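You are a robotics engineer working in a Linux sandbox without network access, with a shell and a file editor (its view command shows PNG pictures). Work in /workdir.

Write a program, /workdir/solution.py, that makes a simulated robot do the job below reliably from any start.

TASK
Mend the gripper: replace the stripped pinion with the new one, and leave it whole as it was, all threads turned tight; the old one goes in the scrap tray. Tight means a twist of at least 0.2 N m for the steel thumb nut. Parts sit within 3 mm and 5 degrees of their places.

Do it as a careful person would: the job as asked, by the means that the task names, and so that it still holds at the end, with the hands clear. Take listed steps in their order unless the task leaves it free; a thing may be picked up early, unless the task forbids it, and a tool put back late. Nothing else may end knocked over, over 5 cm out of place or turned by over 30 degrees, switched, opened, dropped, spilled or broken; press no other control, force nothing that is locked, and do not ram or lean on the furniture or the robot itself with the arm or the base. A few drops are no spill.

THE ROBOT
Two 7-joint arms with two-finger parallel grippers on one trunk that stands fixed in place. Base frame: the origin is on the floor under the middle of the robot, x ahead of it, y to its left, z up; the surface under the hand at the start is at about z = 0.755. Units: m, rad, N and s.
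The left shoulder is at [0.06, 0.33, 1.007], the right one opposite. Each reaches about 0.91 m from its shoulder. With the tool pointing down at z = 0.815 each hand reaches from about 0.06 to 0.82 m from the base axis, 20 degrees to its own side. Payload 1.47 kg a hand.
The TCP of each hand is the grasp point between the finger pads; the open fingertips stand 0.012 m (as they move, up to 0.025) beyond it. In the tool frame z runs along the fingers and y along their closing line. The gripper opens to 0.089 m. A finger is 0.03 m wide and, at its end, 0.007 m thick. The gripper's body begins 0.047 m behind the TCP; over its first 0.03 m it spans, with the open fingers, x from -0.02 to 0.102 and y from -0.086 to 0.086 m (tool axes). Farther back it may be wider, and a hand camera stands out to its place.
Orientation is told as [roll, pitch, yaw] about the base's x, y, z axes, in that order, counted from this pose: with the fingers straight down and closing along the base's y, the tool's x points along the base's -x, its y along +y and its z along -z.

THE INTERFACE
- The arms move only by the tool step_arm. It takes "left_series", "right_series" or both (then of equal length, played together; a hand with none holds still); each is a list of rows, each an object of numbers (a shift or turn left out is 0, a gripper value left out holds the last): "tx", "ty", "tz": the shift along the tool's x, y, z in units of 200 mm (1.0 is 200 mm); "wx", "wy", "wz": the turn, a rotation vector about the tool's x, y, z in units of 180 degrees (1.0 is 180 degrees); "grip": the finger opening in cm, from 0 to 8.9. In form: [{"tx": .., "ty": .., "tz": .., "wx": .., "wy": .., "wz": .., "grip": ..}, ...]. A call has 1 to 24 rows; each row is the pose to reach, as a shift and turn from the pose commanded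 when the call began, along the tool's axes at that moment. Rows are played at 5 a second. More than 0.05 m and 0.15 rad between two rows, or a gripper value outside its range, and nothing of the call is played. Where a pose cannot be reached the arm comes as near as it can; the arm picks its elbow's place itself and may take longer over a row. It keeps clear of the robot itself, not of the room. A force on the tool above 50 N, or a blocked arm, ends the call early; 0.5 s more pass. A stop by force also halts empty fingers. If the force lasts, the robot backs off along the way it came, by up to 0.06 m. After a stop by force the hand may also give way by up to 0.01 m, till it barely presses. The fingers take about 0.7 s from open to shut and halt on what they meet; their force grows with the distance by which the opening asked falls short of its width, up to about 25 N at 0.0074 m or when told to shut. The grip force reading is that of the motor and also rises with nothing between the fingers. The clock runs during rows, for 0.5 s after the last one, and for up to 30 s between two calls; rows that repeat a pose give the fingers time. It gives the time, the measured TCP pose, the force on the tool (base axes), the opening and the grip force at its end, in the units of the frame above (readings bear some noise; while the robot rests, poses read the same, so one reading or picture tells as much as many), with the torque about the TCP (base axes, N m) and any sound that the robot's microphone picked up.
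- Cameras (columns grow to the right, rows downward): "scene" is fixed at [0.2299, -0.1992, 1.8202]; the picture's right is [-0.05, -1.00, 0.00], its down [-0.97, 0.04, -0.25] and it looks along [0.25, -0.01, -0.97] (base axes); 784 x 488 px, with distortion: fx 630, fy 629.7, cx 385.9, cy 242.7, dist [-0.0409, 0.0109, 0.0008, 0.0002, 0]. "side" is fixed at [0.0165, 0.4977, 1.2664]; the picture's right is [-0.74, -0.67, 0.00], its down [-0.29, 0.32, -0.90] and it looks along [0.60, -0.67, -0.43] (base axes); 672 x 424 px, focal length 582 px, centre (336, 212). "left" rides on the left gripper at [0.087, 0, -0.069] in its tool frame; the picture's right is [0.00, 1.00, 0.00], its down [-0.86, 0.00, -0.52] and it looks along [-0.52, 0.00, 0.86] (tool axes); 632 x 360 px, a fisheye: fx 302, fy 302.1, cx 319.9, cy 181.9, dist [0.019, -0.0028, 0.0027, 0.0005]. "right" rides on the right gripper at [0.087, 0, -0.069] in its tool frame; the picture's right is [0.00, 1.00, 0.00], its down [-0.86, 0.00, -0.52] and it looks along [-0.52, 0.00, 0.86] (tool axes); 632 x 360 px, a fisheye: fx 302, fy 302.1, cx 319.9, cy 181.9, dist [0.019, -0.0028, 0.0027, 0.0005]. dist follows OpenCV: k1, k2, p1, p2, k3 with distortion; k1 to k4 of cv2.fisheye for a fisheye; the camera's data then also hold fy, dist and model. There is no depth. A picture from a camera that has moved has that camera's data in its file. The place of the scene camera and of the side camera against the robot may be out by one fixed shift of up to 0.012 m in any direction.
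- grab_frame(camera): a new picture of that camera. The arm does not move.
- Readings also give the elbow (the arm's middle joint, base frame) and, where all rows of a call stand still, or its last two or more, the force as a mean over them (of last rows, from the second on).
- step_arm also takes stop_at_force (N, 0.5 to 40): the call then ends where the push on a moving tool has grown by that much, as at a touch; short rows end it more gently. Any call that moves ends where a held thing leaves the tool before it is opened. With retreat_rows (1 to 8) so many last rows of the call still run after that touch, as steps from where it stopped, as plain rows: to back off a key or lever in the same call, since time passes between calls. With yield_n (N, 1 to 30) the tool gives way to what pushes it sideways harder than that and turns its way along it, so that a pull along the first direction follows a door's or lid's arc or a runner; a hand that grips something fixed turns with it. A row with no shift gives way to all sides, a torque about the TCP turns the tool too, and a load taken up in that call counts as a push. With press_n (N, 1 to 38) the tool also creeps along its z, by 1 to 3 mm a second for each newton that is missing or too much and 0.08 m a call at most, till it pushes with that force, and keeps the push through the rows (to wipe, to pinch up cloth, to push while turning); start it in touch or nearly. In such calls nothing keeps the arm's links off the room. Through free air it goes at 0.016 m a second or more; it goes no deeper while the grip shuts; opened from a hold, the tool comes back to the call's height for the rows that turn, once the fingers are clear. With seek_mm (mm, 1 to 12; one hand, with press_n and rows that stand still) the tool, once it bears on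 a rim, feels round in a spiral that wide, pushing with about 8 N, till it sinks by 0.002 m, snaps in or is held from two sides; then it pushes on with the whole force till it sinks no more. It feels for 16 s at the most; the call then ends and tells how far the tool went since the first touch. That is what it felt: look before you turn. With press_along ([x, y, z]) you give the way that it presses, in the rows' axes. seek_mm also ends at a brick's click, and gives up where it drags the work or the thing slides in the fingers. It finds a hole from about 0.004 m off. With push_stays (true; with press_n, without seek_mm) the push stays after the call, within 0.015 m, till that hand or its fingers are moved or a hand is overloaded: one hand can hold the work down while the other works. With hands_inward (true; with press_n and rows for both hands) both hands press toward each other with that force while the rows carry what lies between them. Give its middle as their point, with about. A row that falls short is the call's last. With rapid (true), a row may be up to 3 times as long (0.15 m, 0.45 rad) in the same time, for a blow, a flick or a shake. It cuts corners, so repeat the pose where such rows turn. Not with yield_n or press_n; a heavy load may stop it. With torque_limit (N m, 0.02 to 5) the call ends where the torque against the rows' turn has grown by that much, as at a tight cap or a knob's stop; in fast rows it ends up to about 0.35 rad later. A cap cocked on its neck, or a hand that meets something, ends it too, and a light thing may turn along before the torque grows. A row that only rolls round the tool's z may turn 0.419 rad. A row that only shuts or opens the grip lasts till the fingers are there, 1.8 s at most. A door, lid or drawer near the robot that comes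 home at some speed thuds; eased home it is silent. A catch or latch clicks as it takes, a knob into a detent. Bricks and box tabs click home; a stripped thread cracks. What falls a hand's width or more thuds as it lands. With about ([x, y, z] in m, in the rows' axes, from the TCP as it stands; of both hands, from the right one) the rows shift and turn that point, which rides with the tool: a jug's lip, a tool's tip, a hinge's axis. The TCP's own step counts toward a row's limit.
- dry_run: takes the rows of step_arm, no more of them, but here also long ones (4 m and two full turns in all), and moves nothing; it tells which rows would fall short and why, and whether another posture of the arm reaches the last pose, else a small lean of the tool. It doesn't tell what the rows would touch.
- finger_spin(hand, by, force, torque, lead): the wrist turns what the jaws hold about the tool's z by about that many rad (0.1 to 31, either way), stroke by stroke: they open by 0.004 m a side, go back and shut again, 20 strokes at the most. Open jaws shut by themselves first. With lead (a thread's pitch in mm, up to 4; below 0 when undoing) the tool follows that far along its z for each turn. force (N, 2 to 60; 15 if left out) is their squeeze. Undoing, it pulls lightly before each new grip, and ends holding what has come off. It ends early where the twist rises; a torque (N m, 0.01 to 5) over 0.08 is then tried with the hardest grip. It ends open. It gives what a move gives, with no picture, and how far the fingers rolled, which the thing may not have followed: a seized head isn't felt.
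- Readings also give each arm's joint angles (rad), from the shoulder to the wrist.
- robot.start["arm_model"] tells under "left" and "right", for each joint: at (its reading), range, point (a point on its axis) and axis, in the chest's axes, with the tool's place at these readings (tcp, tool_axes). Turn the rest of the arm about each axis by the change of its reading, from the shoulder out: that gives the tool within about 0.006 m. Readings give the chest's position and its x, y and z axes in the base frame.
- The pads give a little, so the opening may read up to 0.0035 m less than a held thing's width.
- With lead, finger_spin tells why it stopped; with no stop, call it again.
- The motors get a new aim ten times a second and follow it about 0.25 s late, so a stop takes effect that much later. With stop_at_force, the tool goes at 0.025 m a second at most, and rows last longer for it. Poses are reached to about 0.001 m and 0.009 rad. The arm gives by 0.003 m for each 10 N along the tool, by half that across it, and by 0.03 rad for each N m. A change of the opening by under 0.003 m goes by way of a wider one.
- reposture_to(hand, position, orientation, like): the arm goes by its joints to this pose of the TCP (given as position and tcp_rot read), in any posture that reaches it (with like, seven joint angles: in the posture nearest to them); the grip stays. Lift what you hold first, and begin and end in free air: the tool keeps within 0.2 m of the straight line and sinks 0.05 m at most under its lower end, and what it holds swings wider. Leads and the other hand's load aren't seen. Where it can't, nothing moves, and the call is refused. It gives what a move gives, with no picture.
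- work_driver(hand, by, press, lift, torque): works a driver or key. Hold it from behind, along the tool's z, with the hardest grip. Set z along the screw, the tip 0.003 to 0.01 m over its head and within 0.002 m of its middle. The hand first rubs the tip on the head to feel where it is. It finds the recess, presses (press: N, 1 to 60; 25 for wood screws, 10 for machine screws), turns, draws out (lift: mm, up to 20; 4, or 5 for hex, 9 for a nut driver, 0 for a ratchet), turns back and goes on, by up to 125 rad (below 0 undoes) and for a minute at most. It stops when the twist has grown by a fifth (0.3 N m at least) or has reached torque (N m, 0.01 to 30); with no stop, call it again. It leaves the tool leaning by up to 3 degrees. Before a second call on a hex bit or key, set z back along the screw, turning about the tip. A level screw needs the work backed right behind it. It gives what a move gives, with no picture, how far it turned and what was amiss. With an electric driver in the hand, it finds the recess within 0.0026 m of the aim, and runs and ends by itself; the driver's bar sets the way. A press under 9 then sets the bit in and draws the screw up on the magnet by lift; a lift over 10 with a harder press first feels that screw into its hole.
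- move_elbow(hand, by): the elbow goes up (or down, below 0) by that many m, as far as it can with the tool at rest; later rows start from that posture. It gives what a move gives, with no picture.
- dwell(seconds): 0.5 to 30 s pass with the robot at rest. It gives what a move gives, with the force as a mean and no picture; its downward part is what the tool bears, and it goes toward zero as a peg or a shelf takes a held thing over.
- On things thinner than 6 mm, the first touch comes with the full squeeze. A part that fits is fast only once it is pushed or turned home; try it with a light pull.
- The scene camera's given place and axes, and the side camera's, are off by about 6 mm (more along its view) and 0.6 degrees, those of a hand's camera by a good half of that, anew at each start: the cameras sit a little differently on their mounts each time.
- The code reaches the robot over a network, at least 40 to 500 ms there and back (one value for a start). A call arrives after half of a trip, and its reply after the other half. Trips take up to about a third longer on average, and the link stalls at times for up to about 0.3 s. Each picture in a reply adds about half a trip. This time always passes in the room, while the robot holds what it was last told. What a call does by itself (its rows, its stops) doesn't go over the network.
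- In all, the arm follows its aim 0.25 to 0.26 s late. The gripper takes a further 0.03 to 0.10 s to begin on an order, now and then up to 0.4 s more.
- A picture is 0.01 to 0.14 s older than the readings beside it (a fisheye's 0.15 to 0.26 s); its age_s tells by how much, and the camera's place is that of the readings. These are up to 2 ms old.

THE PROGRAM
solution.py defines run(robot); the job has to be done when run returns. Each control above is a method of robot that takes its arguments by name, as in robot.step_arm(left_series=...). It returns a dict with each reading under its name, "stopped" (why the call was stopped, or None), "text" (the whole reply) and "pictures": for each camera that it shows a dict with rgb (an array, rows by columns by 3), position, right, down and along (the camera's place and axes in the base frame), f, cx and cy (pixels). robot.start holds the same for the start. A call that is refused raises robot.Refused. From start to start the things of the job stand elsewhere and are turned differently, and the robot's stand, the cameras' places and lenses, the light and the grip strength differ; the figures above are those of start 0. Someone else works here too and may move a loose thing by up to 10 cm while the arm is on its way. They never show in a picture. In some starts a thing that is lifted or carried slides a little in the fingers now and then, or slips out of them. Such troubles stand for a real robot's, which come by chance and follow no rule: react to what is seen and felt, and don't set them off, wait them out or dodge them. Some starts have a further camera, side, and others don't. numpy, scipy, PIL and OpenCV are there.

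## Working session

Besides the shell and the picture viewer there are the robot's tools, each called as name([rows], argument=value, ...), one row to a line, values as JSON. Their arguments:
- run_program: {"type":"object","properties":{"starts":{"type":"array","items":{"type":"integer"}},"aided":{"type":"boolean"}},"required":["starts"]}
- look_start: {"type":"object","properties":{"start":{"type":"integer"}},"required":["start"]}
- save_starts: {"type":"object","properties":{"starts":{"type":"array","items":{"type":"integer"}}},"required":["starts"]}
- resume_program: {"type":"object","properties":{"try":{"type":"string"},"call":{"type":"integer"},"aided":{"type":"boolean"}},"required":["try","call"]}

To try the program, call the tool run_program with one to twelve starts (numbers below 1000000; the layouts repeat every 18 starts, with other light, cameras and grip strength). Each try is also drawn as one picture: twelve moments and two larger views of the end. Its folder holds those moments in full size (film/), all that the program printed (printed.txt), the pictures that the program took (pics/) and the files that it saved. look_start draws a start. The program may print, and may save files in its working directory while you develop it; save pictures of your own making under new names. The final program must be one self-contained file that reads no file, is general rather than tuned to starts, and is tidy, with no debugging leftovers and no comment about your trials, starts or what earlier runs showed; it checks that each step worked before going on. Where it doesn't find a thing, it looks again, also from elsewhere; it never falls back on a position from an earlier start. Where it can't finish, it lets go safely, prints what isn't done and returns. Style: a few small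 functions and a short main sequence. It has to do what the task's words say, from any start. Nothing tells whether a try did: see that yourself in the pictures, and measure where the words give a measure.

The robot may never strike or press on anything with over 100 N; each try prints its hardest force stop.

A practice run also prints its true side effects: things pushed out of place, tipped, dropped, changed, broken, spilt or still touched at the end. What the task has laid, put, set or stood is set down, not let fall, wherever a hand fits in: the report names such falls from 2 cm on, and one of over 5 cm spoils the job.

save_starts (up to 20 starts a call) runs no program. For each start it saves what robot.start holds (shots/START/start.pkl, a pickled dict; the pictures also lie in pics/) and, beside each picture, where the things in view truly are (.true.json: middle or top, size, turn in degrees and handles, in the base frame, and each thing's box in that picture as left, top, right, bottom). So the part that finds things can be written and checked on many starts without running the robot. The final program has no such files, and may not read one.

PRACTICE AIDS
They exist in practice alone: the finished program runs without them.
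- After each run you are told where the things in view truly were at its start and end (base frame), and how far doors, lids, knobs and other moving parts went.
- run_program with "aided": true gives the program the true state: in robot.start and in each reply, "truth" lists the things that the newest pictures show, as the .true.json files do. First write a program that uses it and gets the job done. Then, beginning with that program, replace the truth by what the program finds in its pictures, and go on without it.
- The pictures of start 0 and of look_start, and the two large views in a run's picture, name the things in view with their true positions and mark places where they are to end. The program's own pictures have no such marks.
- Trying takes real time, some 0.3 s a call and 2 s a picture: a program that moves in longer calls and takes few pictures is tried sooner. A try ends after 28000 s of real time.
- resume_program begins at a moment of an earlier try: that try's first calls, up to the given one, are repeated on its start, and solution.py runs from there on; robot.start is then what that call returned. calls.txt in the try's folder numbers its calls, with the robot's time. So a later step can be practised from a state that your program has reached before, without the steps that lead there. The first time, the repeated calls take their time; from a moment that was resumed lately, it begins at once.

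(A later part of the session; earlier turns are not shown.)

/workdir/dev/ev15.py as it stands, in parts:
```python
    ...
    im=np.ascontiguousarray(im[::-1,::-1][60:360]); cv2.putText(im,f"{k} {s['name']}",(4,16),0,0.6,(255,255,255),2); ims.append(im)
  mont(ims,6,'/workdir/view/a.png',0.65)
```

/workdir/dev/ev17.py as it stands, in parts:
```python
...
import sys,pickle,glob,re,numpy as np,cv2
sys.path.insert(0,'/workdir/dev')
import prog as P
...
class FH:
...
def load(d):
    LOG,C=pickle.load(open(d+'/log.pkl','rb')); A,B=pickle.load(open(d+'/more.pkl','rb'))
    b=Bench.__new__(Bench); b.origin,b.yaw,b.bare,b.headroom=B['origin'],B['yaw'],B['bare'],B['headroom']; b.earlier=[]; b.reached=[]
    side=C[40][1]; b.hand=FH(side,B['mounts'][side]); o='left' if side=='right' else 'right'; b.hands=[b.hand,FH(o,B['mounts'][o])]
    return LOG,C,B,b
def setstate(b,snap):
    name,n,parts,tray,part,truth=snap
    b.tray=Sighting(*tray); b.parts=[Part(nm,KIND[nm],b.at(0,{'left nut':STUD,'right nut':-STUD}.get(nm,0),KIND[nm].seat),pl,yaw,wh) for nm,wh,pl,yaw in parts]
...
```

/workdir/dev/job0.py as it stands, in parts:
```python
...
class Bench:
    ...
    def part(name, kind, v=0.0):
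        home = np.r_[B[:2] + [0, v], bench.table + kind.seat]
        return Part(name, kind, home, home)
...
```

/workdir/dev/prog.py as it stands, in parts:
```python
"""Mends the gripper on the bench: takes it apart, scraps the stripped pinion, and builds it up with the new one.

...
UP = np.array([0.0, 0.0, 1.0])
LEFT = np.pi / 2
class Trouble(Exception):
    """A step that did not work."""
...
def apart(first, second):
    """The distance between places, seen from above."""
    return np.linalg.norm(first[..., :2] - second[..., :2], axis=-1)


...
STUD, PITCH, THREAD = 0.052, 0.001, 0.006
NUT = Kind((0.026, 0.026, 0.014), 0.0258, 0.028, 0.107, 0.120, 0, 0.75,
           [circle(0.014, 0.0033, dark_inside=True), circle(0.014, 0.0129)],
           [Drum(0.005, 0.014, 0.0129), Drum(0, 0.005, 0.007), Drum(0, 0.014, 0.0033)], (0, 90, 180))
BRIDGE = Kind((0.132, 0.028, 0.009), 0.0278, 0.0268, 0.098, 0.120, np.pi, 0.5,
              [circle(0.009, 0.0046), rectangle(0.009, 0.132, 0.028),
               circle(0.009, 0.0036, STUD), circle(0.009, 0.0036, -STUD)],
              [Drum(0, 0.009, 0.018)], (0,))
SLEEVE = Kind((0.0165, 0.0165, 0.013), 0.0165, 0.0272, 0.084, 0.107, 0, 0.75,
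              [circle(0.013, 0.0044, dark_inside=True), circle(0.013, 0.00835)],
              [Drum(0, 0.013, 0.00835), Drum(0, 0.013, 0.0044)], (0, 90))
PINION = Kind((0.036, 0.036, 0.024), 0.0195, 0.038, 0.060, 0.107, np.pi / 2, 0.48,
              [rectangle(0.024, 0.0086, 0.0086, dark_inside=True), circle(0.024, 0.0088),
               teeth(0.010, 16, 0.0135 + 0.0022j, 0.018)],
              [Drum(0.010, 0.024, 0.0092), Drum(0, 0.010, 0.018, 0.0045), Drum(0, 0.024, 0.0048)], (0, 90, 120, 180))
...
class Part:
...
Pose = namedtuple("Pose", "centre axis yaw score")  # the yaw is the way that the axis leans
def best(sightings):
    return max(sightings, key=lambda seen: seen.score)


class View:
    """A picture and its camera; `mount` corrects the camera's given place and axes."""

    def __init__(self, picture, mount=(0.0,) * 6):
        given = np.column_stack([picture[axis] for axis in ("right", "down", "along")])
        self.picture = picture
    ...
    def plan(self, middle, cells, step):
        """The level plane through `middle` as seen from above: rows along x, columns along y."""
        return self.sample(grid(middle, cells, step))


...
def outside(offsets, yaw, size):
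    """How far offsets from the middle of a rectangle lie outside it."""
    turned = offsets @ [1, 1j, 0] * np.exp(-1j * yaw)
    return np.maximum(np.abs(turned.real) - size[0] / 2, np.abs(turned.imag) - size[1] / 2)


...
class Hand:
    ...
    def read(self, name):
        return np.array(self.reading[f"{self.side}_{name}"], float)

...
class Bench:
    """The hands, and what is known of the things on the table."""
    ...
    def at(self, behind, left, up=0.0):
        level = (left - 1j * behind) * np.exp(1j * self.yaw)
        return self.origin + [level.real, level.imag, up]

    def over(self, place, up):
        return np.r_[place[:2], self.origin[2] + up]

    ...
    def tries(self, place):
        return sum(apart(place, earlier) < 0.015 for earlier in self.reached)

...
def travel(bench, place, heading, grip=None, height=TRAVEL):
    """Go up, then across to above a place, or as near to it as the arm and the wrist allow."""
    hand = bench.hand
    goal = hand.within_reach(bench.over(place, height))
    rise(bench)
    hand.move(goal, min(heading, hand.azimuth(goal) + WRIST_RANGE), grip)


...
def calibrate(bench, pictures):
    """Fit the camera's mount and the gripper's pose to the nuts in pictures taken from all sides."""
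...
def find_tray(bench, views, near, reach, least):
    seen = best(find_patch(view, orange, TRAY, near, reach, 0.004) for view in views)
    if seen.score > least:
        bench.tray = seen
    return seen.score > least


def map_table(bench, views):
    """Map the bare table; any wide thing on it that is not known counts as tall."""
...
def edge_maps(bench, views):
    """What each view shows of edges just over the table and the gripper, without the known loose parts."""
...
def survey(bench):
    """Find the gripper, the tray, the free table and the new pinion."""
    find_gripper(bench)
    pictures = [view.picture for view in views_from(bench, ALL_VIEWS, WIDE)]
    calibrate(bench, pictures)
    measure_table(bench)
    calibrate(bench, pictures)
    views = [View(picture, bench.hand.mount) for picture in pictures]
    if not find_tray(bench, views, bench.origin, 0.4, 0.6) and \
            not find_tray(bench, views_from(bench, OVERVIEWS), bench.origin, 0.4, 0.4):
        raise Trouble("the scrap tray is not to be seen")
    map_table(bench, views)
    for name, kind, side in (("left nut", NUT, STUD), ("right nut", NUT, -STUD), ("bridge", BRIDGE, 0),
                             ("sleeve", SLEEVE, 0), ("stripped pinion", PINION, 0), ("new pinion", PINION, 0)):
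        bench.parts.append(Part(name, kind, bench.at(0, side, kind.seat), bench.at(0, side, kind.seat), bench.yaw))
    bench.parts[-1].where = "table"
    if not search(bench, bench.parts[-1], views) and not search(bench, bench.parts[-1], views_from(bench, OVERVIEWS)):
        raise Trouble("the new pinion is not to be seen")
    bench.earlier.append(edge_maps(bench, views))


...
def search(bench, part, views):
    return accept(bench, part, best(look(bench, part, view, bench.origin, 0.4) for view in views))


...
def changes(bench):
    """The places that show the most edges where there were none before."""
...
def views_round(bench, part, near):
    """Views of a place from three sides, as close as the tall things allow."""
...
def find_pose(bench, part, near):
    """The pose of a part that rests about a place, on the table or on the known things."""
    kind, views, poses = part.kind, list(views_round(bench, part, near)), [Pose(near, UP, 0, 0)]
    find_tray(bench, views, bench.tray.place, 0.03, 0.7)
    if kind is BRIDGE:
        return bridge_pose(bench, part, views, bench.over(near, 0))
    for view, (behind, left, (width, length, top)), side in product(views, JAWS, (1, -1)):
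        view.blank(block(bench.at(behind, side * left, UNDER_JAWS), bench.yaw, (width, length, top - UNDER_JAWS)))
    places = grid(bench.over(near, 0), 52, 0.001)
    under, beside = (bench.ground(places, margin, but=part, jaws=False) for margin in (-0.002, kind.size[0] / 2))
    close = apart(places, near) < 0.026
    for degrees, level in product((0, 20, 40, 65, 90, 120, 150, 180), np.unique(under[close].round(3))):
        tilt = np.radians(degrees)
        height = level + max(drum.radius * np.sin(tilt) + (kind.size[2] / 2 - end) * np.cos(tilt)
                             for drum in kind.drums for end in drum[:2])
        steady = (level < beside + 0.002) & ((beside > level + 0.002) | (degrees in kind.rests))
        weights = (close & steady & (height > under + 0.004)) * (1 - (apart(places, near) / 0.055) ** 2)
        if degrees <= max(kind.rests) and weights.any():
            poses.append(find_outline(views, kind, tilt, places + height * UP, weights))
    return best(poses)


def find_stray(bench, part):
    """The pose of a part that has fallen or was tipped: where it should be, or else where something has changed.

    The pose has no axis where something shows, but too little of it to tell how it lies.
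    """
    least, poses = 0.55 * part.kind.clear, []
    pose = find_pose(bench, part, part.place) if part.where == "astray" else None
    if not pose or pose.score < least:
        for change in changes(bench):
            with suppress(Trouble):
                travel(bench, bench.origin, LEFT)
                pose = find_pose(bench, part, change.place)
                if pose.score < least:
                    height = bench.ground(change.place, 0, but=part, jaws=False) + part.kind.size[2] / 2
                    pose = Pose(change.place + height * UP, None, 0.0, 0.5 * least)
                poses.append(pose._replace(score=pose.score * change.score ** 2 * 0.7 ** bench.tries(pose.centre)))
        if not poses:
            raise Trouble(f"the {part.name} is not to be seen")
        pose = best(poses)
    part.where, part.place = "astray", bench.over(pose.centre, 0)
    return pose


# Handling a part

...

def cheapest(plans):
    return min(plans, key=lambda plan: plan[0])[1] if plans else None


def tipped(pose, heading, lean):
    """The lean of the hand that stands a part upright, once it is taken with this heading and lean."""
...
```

```bash
cd /workdir; cat > dev/off.py <<'E'
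"""offline: rebuild the bench of a clean run from its pictures"""
import sys,glob,json,pickle,os,numpy as np,cv2
sys.path.insert(0,'/workdir/dev')
import prog as P
from prog import *
from ev17 import FH
def pic(d,n):
    f=glob.glob(f'/workdir/runs/{d}/pics/{n:03d}_*.json')[0]
    j={k:(np.array(v) if isinstance(v,list) else v) for k,v in json.load(open(f)).items()}
    j['rgb']=cv2.imread(f[:-4]+'png')[...,::-1].copy(); return j
def numbers(d): return sorted(int(f.split('/')[-1][:3]) for f in glob.glob(f'/workdir/runs/{d}/pics/*.json') if not f.split('/')[-1].startswith('000'))
def after(d,n,k): return [m for m in numbers(d) if m>=n][:k]
def build(d,origin,side='right'):
    b=Bench.__new__(Bench); b.origin=np.array([*origin,.755]); b.yaw=LEFT; b.earlier=[]; b.reached=[]; b.parts=[]
    b.hand=FH(side,np.zeros(6)); b.hands=[b.hand,FH('left' if side=='right' else 'right',np.zeros(6))]
    pics=[pic(d,n) for n in numbers(d)[1:9]]
    calibrate(b,pics); calibrate(b,pics)
    views=[View(p,b.hand.mount) for p in pics]
    find_tray(b,views,b.origin,.4,.6); map_table(b,views)
    for name,kind,s in (("left nut",NUT,STUD),("right nut",NUT,-STUD),("bridge",BRIDGE,0),("sleeve",SLEEVE,0),("stripped pinion",PINION,0),("new pinion",PINION,0)):
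        b.parts.append(Part(name,kind,b.at(0,s,kind.seat),b.at(0,s,kind.seat),b.yaw))
    b.parts[-1].where='table'; search(b,b.parts[-1],views)
    b.earlier.append(edge_maps(b,views)); return b
def views(b,d,n,k): return [View(pic(d,m),b.hand.mount) for m in after(d,n,k)]
def put(b,i,xy,where='table',z=0): p=b.parts[i]; p.where=where; p.place=np.array([*xy,b.origin[2]+z])
E
cat > dev/o121.py <<'E'
from off import *
d='037_start121'; b=build(d,(.62,-.12)); print(b.origin,b.yaw,b.hand.mount,b.tray)
put(b,0,(.555,-.328)); put(b,1,(.479,-.202)); put(b,2,(.463,-.046)); b.parts[2].yaw=LEFT
b.earlier.append(edge_maps(b,views(b,d,164,8)))
b.parts[2].where='seat'; b.parts[2].place=b.parts[2].home; put(b,4,(.58,.09),z=.004); b.parts[5].where='seat'; b.parts[5].place=b.parts[5].home
b.parts[1].where='lost'
pickle.dump(b,open('/tmp/b121.pkl','wb'))
P.views_from=lambda *a: views(b,d,322,8)
print(changes(b))
for n,near in ((341,(.503,-.149)),(348,(.611,.019)),(356,(.554,.14))):
    P.views_round=lambda *a: views(b,d,n,3)
    ch=min(changes(b),key=lambda c:apart(c.place,np.array(near)))
    print(n,ch,find_pose(b,b.parts[1],ch.place),b.tray)
ims=[pic(d,n)['rgb'] for n in (164,322,168,326,341,343,345,348,350)]
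cv2.imwrite('/workdir/view/a.png',np.vstack([np.hstack(ims[i:i+3]) for i in (0,3,6)])[...,::-1])
E
cd dev; time python3 o121.py
```

```text
[ 0.61953081 -0.12044443  0.755     ] 1.571180105558135 [-0.00062932  0.00166209  0.00552974 -0.00321275  0.00355248 -0.00231284] Sighting(place=array([0.57953081, 0.08355557, 0.755     ]), yaw=np.float64(1.5707963267948966), score=np.float32(0.9824615))
[Sighting(place=array([ 0.50353081, -0.14844443,  0.755     ]), yaw=0, score=np.float32(0.31979))]
341 Sighting(place=array([ 0.50353081, -0.14844443,  0.755     ]), yaw=0, score=np.float32(0.31979)) Pose(centre=array([ 0.51153081, -0.16394443,  0.762     ]), axis=array([ 1.21793806e-16,  1.28010448e-17, -1.00000000e+00]), yaw=np.float64(0.10471975511965978), score=np.float64(0.34765801576442323)) Sighting(place=array([0.57753081, 0.08355557, 0.755     ]), yaw=np.float64(1.5707963267948966), score=np.float32(0.90930593))
348 Sighting(place=array([ 0.50353081, -0.14844443,  0.755     ]), yaw=0, score=np.float32(0.31979)) Pose(centre=array([ 0.51503081, -0.15894443,  0.762     ]), axis=array([0., 0., 1.]), yaw=np.float64(0.10471975511965978), score=np.float64(0.25183903270182373)) Sighting(place=array([0.57753081, 0.08955557, 0.755     ]), yaw=np.float64(1.5707963267948966), score=np.float32(0.8758898))
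356 Sighting(place=array([0.57553081, 0.15755557, 0.755     ]), yaw=0, score=np.float32(0.16881098)) Pose(centre=array([0.56853081, 0.15255557, 0.7719    ]), axis=array([-2.22044605e-16, -1.00000000e+00,  2.22044605e-16]), yaw=np.float64(4.71238898038469), score=np.float64(0.5076578723072899)) Sighting(place=array([0.57753081, 0.09155557, 0.755     ]), yaw=np.float64(1.5707963267948966), score=np.float32(0.8737636))
real	0m52.937s
user	0m53.869s
sys	0m5.019s
```

View /workdir/view/a.png

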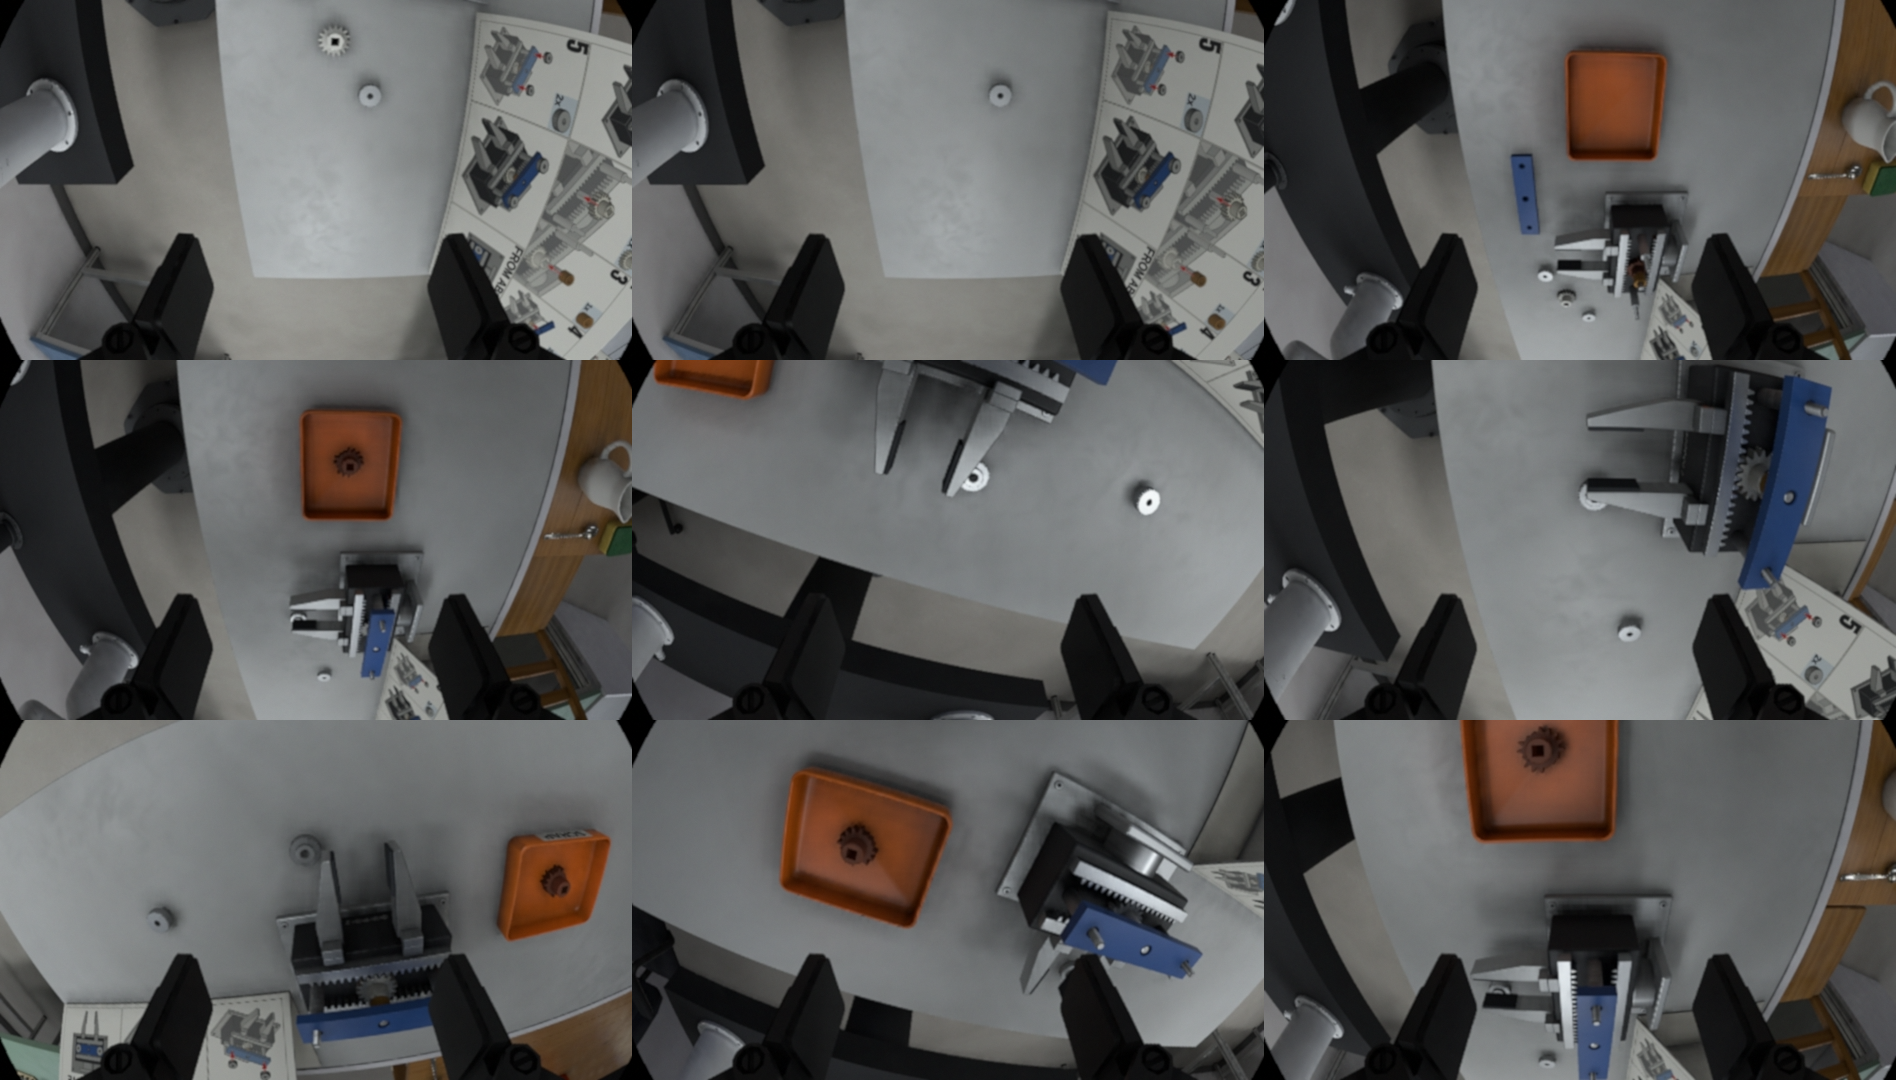

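```bash
cd /workdir; sed -i "s#D=sorted(glob.glob('/workdir/runs/036_\*'))#D=sorted(f[:-8] for f in glob.glob('/workdir/runs/036_*/log.pkl'))#" dev/ev22.py; mkdir -p /tmp/snap; cp dev/prog.py dev/prog_n1.py; (python3 dev/ev22.py prog_n1 prog_037 > /tmp/ev22.txt 2>&1 &); grep -h "< find_pose" runs/036_*/notes.txt | grep -v bridge | python3 -c "
import sys,re,numpy as np
R=[]
for l in sys.stdin:
    s=float(re.search(r' s ([-\d.]+)>',l).group(1)); T=[np.hypot(int(a),int(b)) for a,b in re.findall(r'\[(-?\d+), (-?\d+), -?\d+\] tilt',l.split('TRUE')[1])]
    if T: R.append((s,min(T)))
R=np.array(R)
for lo,hi in zip([0,.15,.2,.25,.3,.35,.41,.5,.6],[.15,.2,.25,.3,.35,.41,.5,.6,2]):
    r=R[(R[:,0]>=lo)&(R[:,0]<hi),1]; print(lo,hi,len(r),'<4:',(r<4).sum(),'<10:',(r<10).sum(),'<30',(r<30).sum())
"; grep -h -B1 "< find_pose" runs/036_start7/notes.txt | head -5; grep -h "> find_pose\|< find_pose" runs/036_*/notes.txt | paste - - | grep "nut\|sleeve" | python3 -c "
import sys,re,numpy as np
for l in sys.stdin:
    a,b=l.split('\t')
    s=float(re.search(r' s ([-\d.]+)>',b).group(1))
    if s>=.41 : continue
    near=np.array(eval(re.findall(r'\[[-\d.]+, [-\d.]+, [-\d.]+\]',a)[-1])); c=np.array(eval(re.search(r'<(\[.*?\])',b).group(1)))
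    T=[np.array([int(x),int(y)]) for x,y in re.findall(r'\[(-?\d+), (-?\d+), -?\d+\] tilt',b.split('TRUE')[1])]
    if not T: continue
    t=min(T,key=np.linalg.norm); e=np.linalg.norm(t); en=np.linalg.norm(t+1000*(c-near)[:2])
    if en<30: print(a.split('find_pose')[1][:10],s,'pose err %.0f near err %.0f'%(e,en))
"
```

```text
0 0.15 68 <4: 1 <10: 1 <30 15
0.15 0.2 21 <4: 3 <10: 4 <30 8
0.2 0.25 47 <4: 6 <10: 16 <30 27
0.25 0.3 22 <4: 12 <10: 12 <30 13
0.3 0.35 27 <4: 12 <10: 13 <30 16
0.35 0.41 24 <4: 22 <10: 22 <30 22
0.41 0.5 19 <4: 12 <10: 12 <30 12
0.5 0.6 27 <4: 20 <10: 21 <30 21
0.6 2 180 <4: 165 <10: 175 <30 177
[ 101  219.0]           = find_tray True  
[ 101  219.0]         < find_pose <[0.3477, -0.0954, 0.7622] tilt 0 yaw -6 s 0.72> TRUE [0, -1, 0] tilt 0 [122, -27, 107] tilt 0 cpu 1.1
--
[ 131  290.0]           = find_tray True  
[ 131  290.0]         < find_pose <[0.5672, 0.1251, 0.7622] tilt 0 yaw -6 s 0.95> TRUE [1, 0, 0] tilt 0 [-97, -247, 107] tilt 0 
 left nut( 0.08 pose err 20 near err 23
 left nut( 0.08 pose err 19 near err 22
 left nut( 0.09 pose err 19 near err 20
 left nut( 0.09 pose err 21 near err 20
 left nut( 0.13 pose err 22 near err 23
 left nut( 0.4 pose err 0 near err 5
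 left nut( 0.4 pose err 0 near err 5
 right nut 0.35 pose err 1 near err 11
 right nut 0.21 pose err 7 near err 7
 left nut( 0.21 pose err 1 near err 12
 left nut( 0.23 pose err 6 near err 10
 left nut( 0.22 pose err 7 near err 11
 left nut( 0.23 pose err 6 near err 9
 left nut( 0.22 pose err 7 near err 10
 left nut( 0.23 pose err 6 near err 11
 left nut( 0.23 pose err 6 near err 10
 left nut( 0.17 pose err 8 near err 11
 right nut 0.21 pose err 7 near err 13
 right nut 0.31 pose err 1 near err 11
 right nut 0.21 pose err 13 near err 13
 right nut 0.2 pose err 11 near err 13
 right nut 0.27 pose err 3 near err 11
 right nut 0.2 pose err 11 near err 13
 right nut 0.21 pose err 12 near err 15
 right nut 0.3 pose err 1 near err 11
 left nut( 0.21 pose err 12 near err 15
 left nut( 0.2 pose err 12 near err 16
 left nut( 0.21 pose err 14 near err 15
 left nut( 0.2 pose err 12 near err 16
 left nut( 0.2 pose err 8 near err 17
 left nut( 0.19 pose err 21 near err 19
 left nut( 0.21 pose err 8 near err 16
 left nut( 0.21 pose err 10 near err 19
 right nut 0.27 pose err 32 near err 11
```

```bash
cd /workdir; grep -h "> find_pose\|< find_pose" runs/036_*/notes.txt | paste - - | grep -v "bridge" | python3 -c "
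import sys,re,numpy as np
for l in sys.stdin:
    a,b=l.split('\t')
    s=float(re.search(r' s ([-\d.]+)>',b).group(1))
    if s>=.45 : continue
    near=np.array(eval(re.findall(r'\[[-\d.]+, [-\d.]+, [-\d.]+\]',a)[-1])); c=np.array(eval(re.search(r'<(\[.*?\])',b).group(1)))
    T=[(np.array([int(x),int(y)]),t) for x,y,t in re.findall(r'\[(-?\d+), (-?\d+), -?\d+\] tilt (\d+)',b.split('TRUE')[1])]
    if not T: continue
    t,tilt=min(T,key=lambda t:np.linalg.norm(t[0])); e=np.linalg.norm(t); en=np.linalg.norm(t+1000*(c-near)[:2])
    k='P' if 'pinion' in a else 'S' if 'sleeve' in a else 'N'
    if k!='N' or s>.25: print(k,s,'err %.0f/%.0f'%(e,en),re.search(r'tilt (-?\d+)',b).group(1)+'/'+tilt)
" | sort | uniq -c | awk '{printf "%s %s %s %s x%s | ", $2,$3,$5,$6,$1}'; echo; cat /tmp/ev22.txt
```

```text
N 0.26 52/31 65/0 x1 | N 0.27 3/11 90/90 x1 | N 0.27 32/11 65/180 x1 | N 0.28 505/516 90/0 x1 | N 0.28 53/32 90/90 x1 | N 0.3 1/11 90/90 x1 | N 0.31 1/11 90/90 x1 | N 0.31 5/31 0/180 x1 | N 0.32 300/276 40/0 x1 | N 0.32 51/32 90/90 x1 | N 0.35 1/11 0/0 x1 | N 0.4 0/5 90/90 x2 | P 0.01 231/237 90/180 x1 | P 0.01 233/237 90/180 x1 | P 0.01 236/237 90/180 x1 | P 0.01 238/237 90/180 x1 | P 0.01 265/256 120/180 x1 | P 0.01 271/256 120/180 x1 | P 0.01 273/272 120/180 x1 | P 0.05 38/48 120/0 x1 | P 0.06 114/86 120/120 x1 | P 0.07 33/59 90/0 x1 | P 0.07 35/56 120/120 x1 | P 0.08 37/47 120/121 x1 | P 0.08 39/62 120/120 x1 | P 0.09 26/52 90/0 x1 | P 0.09 35/48 120/120 x1 | P 0.1 42/58 120/120 x1 | P 0.1 62/76 90/120 x1 | P 0.11 11/17 90/0 x1 | P 0.11 57/69 90/120 x1 | P 0.12 1/16 0/0 x1 | P 0.12 102/92 120/120 x1 | P 0.12 12/17 90/0 x1 | P 0.12 152/149 90/120 x1 | P 0.12 18/35 90/120 x1 | P 0.12 57/51 120/0 x1 | P 0.12 78/66 120/121 x1 | P 0.12 91/81 120/120 x1 | P 0.13 122/120 120/120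 x1 | P 0.13 140/141 90/120 x1 | P 0.13 244/233 120/120 x1 | P 0.13 68/53 120/90 x1 | P 0.13 79/70 120/120 x1 | P 0.13 84/70 120/120 x1 | P 0.14 118/120 90/120 x1 | P 0.14 133/135 90/121 x1 | P 0.14 134/136 90/121 x1 | P 0.14 137/132 90/120 x1 | P 0.14 159/160 90/180 x1 | P 0.14 221/203 120/0 x1 | P 0.14 26/33 90/119 x1 | P 0.14 273/271 90/120 x1 | P 0.15 103/78 120/109 x1 | P 0.15 106/81 120/107 x1 | P 0.15 119/120 90/120 x1 | P 0.15 126/121 90/120 x1 | P 0.15 29/38 90/90 x1 | P 0.15 74/56 120/120 x1 | P 0.16 119/120 90/120 x1 | P 0.16 14/36 90/120 x1 | P 0.16 93/106 90/120 x1 | P 0.18 133/143 120/112 x1 | P 0.18 238/249 90/120 x1 | P 0.19 0/5 120/120 x1 | P 0.19 1/5 120/120 x1 | P 0.19 133/143 120/112 x1 | P 0.19 2/29 0/0 x1 | P 0.19 32/13 120/0 x1 | P 0.19 71/62 90/119 x1 | P 0.2 1/12 120/120 x1 | P 0.2 100/92 120/120 x1 | P 0.2 139/141 90/112 x1 | P 0.2 144/143 90/112 x1 | P 0.2 91/79 90/120 x1 | P 0.2 92/79 120/120 x2 | P 0.2 92/79 90/120 x1 | P 0.21 1/12 120/120 x1 | P 0.21 1/17 0/0 x1 | P 0.21 92/79 120/120 x1 | P 0.21 98/91 90/120 x1 | P 0.21 99/91 90/120 x1 | P 0.21 99/92 90/120 x1 | P 0.22 91/79 90/120 x1 | P 0.22 98/91 90/120 x1 | P 0.23 1/14 120/120 x1 | P 0.24 2/12 120/120 x1 | P 0.24 66/56 90/90 x1 | P 0.25 0/7 120/120 x1 | P 0.25 2/10 120/109 x1 | P 0.26 0/0 120/107 x1 | P 0.26 0/12 120/107 x2 | P 0.26 0/8 120/120 x1 | P 0.27 0/12 120/107 x1 | P 0.27 0/5 120/120 x1 | P 0.27 108/102 120/112 x1 | P 0.28 0/8 120/121 x1 | P 0.28 1/5 120/120 x1 | P 0.28 11/11 90/32 x1 | P 0.29 2/15 120/119 x1 | P 0.3 0/12 120/120 x1 | P 0.3 0/15 120/120 x1 | P 0.3 0/8 120/120 x1 | P 0.3 1/12 120/120 x1 | P 0.3 108/102 120/112 x1 | P 0.3 11/7 90/32 x1 | P 0.3 18/11 90/32 x1 | P 0.3 2/18 120/119 x1 | P 0.31 107/102 120/112 x1 | P 0.32 0/1 120/119 x1 | P 0.32 1/13 90/90 x1 | P 0.32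 1/6 120/120 x1 | P 0.32 108/104 120/112 x1 | P 0.32 11/19 90/32 x1 | P 0.32 81/56 120/120 x1 | P 0.33 1/12 120/119 x1 | P 0.33 1/16 120/120 x1 | P 0.35 1/15 120/120 x1 | P 0.35 1/6 120/121 x1 | P 0.36 0/1 0/0 x1 | P 0.37 0/1 120/120 x1 | P 0.37 0/8 0/0 x1 | P 0.37 0/8 120/120 x1 | P 0.37 1/11 120/120 x1 | P 0.37 1/2 120/120 x1 | P 0.37 1/25 120/120 x1 | P 0.37 1/4 20/16 x1 | P 0.37 46/61 120/120 x1 | P 0.38 0/1 120/121 x1 | P 0.38 0/12 90/90 x1 | P 0.38 0/13 120/120 x1 | P 0.38 0/9 120/120 x1 | P 0.39 0/8 120/120 x1 | P 0.39 1/1 120/120 x1 | P 0.39 1/14 120/120 x1 | P 0.39 1/9 0/0 x1 | P 0.4 0/0 120/120 x1 | P 0.41 0/14 120/120 x1 | P 0.41 1/1 120/120 x1 | P 0.42 0/14 120/120 x1 | P 0.42 0/23 0/0 x1 | P 0.43 0/6 120/120 x1 | P 0.43 0/9 90/90 x1 | P 0.43 1/5 90/90 x1 | P 0.44 0/9 120/120 x1 | P 0.44 1/16 0/0 x1 | S 0.02 34/59 90/90 x1 | S 0.02 34/61 90/90 x1 | S 0.02 61/71 90/90 x1 | S 0.08 45/65 90/90 x1 | S 0.16 44/70 90/90 x1 | S 0.19 15/37 90/90 x1 | 
```

```bash
cd /workdir; python3 - <<'E'
s=open('dev/prog.py').read()
a=s.index('def find_stray(bench, part):'); b=s.index('# Handling a part')
s=s[:a]+'''def find_stray(bench, part):
    """The pose of a part that has fallen or was tipped: where it should be, or else where something has changed.

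    The pose has no axis where something shows, but too little of it to tell how it lies.
    """
    def trust(pose):
        return max(pose.score / part.kind.clear, 0.25) * 0.7 ** bench.tries(pose.centre)

    pose, options = find_pose(bench, part, part.place) if part.where == "astray" else None, []
    if not pose or trust(pose) < 0.55:
        for change in changes(bench):
            with suppress(Trouble):
                travel(bench, bench.origin, LEFT)
                pose = find_pose(bench, part, change.place)
                options.append((-trust(pose) * change.score ** 2, pose))
        if not options:
            raise Trouble(f"the {part.name} is not to be seen")
        pose = cheapest(options)
    part.where, part.place = "astray", bench.over(pose.centre, 0)
    return pose if pose.score > 0.38 * part.kind.clear else pose._replace(axis=None)


'''+s[b:]
def rep(a,b):
    global s
    assert s.count(a)==1,(s.count(a),a)
    s=s.replace(a,b)
rep('''def cheapest(plans):
    return min(plans, key=lambda plan: plan[0])[1] if plans else None


''','')
rep('''    return max(sightings, key=lambda seen: seen.score)

''','''    return max(sightings, key=lambda seen: seen.score)


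def cheapest(options):
    """The thing with the least cost among pairs of a cost and a thing, if there are any."""
    return min(options, key=lambda option: option[0])[1] if options else None

''')
rep('''list(views_round(bench, part, near)), [Pose(near, UP, 0, 0)]
''','''list(views_round(bench, part, near)), [Pose(near + part.kind.size[2] / 2 * UP, UP, 0, 0)]
''')
open('dev/prog.py','w').write(s)
E
sleep 150; cat /tmp/ev22.txt
```

```text
prog_n1 117 first 101 any 109 false 50
```

```bash
cd /workdir; cat > dev/ev23.py <<'E'
"""offline: find_pose near the tray's walls, new against recorded"""
import os; os.environ['OMP_NUM_THREADS']=os.environ['OPENBLAS_NUM_THREADS']='1'
import sys,glob,pickle,re,numpy as np,cv2
cv2.setNumThreads(1)
sys.path.insert(0,'/workdir/dev')
from multiprocessing import Pool
import ev17, prog as M
def job(d):
    LOG,C,B,b=ev17.load(d); S=B['snaps']; out=[]; seen=set()
    L=open(d+'/notes.txt').read().split('\n')
    for i,l in enumerate(L):
        if '> find_pose' not in l or 'bridge' in l: continue
        name=re.search(r'find_pose (.*?)\(',l).group(1); near=np.array(eval(re.findall(r'\[[-\d.]+, [-\d.]+, [-\d.]+\]',l)[-1]))
        j=next((k for k in range(i,min(i+14,len(L))) if '< find_pose' in L[k]),None)
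        if j is None: continue
        idx=[int(x.split('PIC')[1]) for x in L[i:j] if 'PIC' in x]
        snap=[s for s in S if s[1]<=idx[0]][-1]
        if snap[4]!=name or idx[0]-snap[1]>9: continue
        ev17.setstate(b,snap); part=next(p for p in b.parts if p.name==name)
        if abs(M.outside(near-b.tray.place,b.tray.yaw,M.TRAY))>.035: continue
        key=(name,tuple(np.round(near,2)))
        if key in seen: continue
        seen.add(key)
        c=np.array(eval(re.search(r'<(\[.*?\])',L[j]).group(1))); s=float(re.search(r' s ([-\d.]+)>',L[j]).group(1))
        T=[(c+np.array([int(x),int(y),0])/1000,t) for x,y,t in re.findall(r'\[(-?\d+), (-?\d+), -?\d+\] tilt (\d+)',L[j].split('TRUE')[1])]
        t,tilt=min(T,key=lambda t:M.apart(t[0],near)) if T else (np.zeros(3),'-')
        M.views_round=lambda *a:[M.View(LOG[k],b.hand.mount) for k in idx]
        p=M.find_pose(b,part,near)
        out.append(f"{'TRUE ' if M.apart(t,near)<.028 else 'false'} {name[-6:]} {d[-2:]}:{idx[0]} wall {1000*M.outside(t-b.tray.place,b.tray.yaw,M.TRAY):4.0f} old {s/part.kind.clear:.2f} e{1000*M.apart(c,t):<3.0f} new {p.score/part.kind.clear:.2f} e{1000*M.apart(p.centre,t):<3.0f} tilt {np.degrees(np.arccos(p.axis[2])):.0f}/{tilt}")
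    return out
if __name__=='__main__':
    with Pool(2) as p: print('\n'.join(sorted(sum(p.map(job,sorted(f[:-8] for f in glob.glob('/workdir/runs/036_*/log.pkl')),1),[]))))
E
while pgrep -f ev22.py >/dev/null; do sleep 3; done; cat /tmp/ev22.txt; time python3 dev/ev23.py
```

```text
prog_n1 117 first 101 any 109 false 50
prog_037 117 first 98 any 109 false 58
TRUE  ft nut 16:72 wall   37 old 1.49 e1   new 1.49 e1   tilt 0/0
false ht nut 12:82 wall  170 old 0.43 e300 new 0.09 e282 tilt 90/0
false ht nut 12:97 wall  125 old 0.63 e151 new 0.08 e159 tilt 90/180
false sleeve t1:214 wall   75 old 0.21 e44  new 0.21 e44  tilt 90/90
real	0m7.463s
user	0m9.292s
sys	0m1.708s
```

```bash
cd /workdir; sed -i 's/min(i+14,len(L))/min(i+30,len(L))/; s/if snap\[4\]!=name or idx\[0\]-snap\[1\]>9: continue/if snap[4]!=name: continue/; s/>.035: continue/>.045: continue/' dev/ev23.py; time python3 dev/ev23.py; python3 - <<'E'
import pickle
A=pickle.load(open('/tmp/ch_prog_n1.pkl','rb')); B=pickle.load(open('/tmp/ch_prog_037.pkl','rb'))
for a,b in zip(A,B):
    ok=lambda x:bool(x[4]) and x[4][0][2]
    if not ok(a) or not ok(b): print(a[0][-2:],a[1],a[2][-6:],a[3],'NEW',[(c[0],c[1],'*'*c[2]) for c in a[4]],'OLD',[(c[1],'*'*c[2]) for c in b[4]])
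E
```

```text
TRUE  ft nut 16:72 wall   37 old 1.49 e1   new 1.49 e1   tilt 0/0
TRUE  ht nut t1:119 wall   53 old 0.93 e1   new 0.94 e1   tilt 180/180
TRUE  sleeve t7:311 wall   62 old 1.33 e1   new 1.33 e1   tilt 90/90
false ht nut 12:82 wall  170 old 0.43 e300 new 0.09 e282 tilt 90/0
false ht nut 12:97 wall  125 old 0.63 e151 new 0.08 e159 tilt 90/180
false ht nut t7:103 wall  161 old 0.04 e109 new 0.03 e109 tilt 90/180
false sleeve t1:214 wall   75 old 0.21 e44  new 0.21 e44  tilt 90/90
t0 79 ft nut [-0.059, 0.025, 0.066] NEW [([-0.09, 0.01], 0.27, '')] OLD [(0.27, '')]
t0 118 ft nut [-0.066, 0.031, 0.059] NEW [([-0.09, 0.03], 0.39, '')] OLD [(0.39, '')]
t0 294 ht nut [-0.34, 0.478, -0.748] NEW [] OLD []
t0 350 bridge [-0.079, -0.006, 0.063] NEW [([-0.01, -0.01], 0.53, ''), ([-0.08, -0.08], 0.51, ''), ([-0.12, 0.05], 0.37, '')] OLD [(0.58, ''), (0.52, ''), (0.51, '')]
t1 201 ft nut [-0.054, -0.058, 0.013] NEW [([-0.06, -0.03], 0.21, ''), ([-0.06, -0.06], 0.16, '*')] OLD [(0.21, ''), (0.16, '*')]
t1 580 bridge [0.013, 0.144, 0.036] NEW [([-0.01, -0.01], 0.61, ''), ([0.0, 0.15], 0.49, '*')] OLD [(0.62, ''), (0.55, ''), (0.51, '*')]
t1 846 sleeve [-0.138, 0.004, 0.008] NEW [([-0.14, 0.04], 0.73, '')] OLD [(0.73, '')]
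10 437 bridge [-0.075, 0.083, 0.048] NEW [([-0.12, -0.01], 0.64, ''), ([-0.01, -0.01], 0.58, ''), ([-0.05, 0.12], 0.48, '*')] OLD [(0.64, ''), (0.58, '*'), (0.57, '')]
10 879 pinion [-0.09, -0.028, 0.012] NEW [([-0.15, -0.28], 0.2, '')] OLD [(0.2, '')]
11 392 bridge [-0.007, 0.137, 0.03] NEW [([0.02, 0.11], 0.55, '*'), ([-0.01, -0.01], 0.54, ''), ([-0.01, 0.11], 0.45, '*')] OLD [(0.59, ''), (0.58, ''), (0.57, '*')]
12 344 ht nut [-0.085, -0.023, 0.059] NEW [([-0.11, -0.05], 0.3, ''), ([-0.07, -0.05], 0.21, ''), ([-0.09, -0.09], 0.18, '')] OLD [(0.3, ''), (0.21, ''), (0.2, '')]
12 644 bridge [-0.053, 0.113, 0.004] NEW [([-0.01, -0.01], 0.58, ''), ([0.0, 0.12], 0.56, '*'), ([-0.11, 0.11], 0.56, '*')] OLD [(0.61, ''), (0.56, '*'), (0.54, '*')]
12 949 pinion [-0.069, -0.001, 0.012] NEW [([-0.19, 0.11], 0.66, ''), ([-0.08, -0.0], 0.63, '*')] OLD [(0.66, ''), (0.63, '*')]
12 1359 pinion [-0.104, 0.004, 0.014] NEW [([-0.19, 0.11], 0.67, ''), ([-0.09, -0.0], 0.64, '*')] OLD [(0.67, ''), (0.64, '*')]
12 1405 pinion [-0.117, 0.008, 0.014] NEW [([-0.19, 0.11], 0.66, ''), ([-0.11, -0.0], 0.64, '*')] OLD [(0.66, ''), (0.64, '*')]
16 501 bridge [-0.088, 0.205, 0.032] NEW [([-0.01, -0.01], 0.53, ''), ([-0.01, 0.01], 0.5, ''), ([-0.06, 0.19], 0.43, '*')] OLD [(0.59, ''), (0.51, '*'), (0.5, '')]
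t5 225 ht nut [-0.113, 0.014, -0.748] NEW [] OLD []
t5 375 bridge [0.009, 0.159, 0.032] NEW [([0.03, 0.12], 0.55, '*'), ([-0.01, -0.01], 0.51, ''), ([-0.01, 0.01], 0.49, '')] OLD [(0.59, ''), (0.53, '*'), (0.5, '')]
t5 502 sleeve [-0.058, 0.016, 0.008] NEW [] OLD []
t5 768 pinion [-0.055, -0.009, 0.018] NEW [([0.09, -0.0], 0.81, ''), ([0.04, 0.02], 0.67, '')] OLD [(0.8, ''), (0.67, '')]
t6 81 ft nut [2.271, -3.734, -0.742] NEW [([-0.38, -0.4], 0.18, '')] OLD [(0.18, '')]
t7 635 bridge [-0.053, -0.121, 0.004] NEW [([-0.04, -0.17], 0.57, '*'), ([-0.01, -0.01], 0.54, ''), ([-0.04, -0.12], 0.51, '*')] OLD [(0.59, ''), (0.57, '*'), (0.51, '*')]
real	0m7.322s
user	0m12.141s
sys	0m1.427s
```

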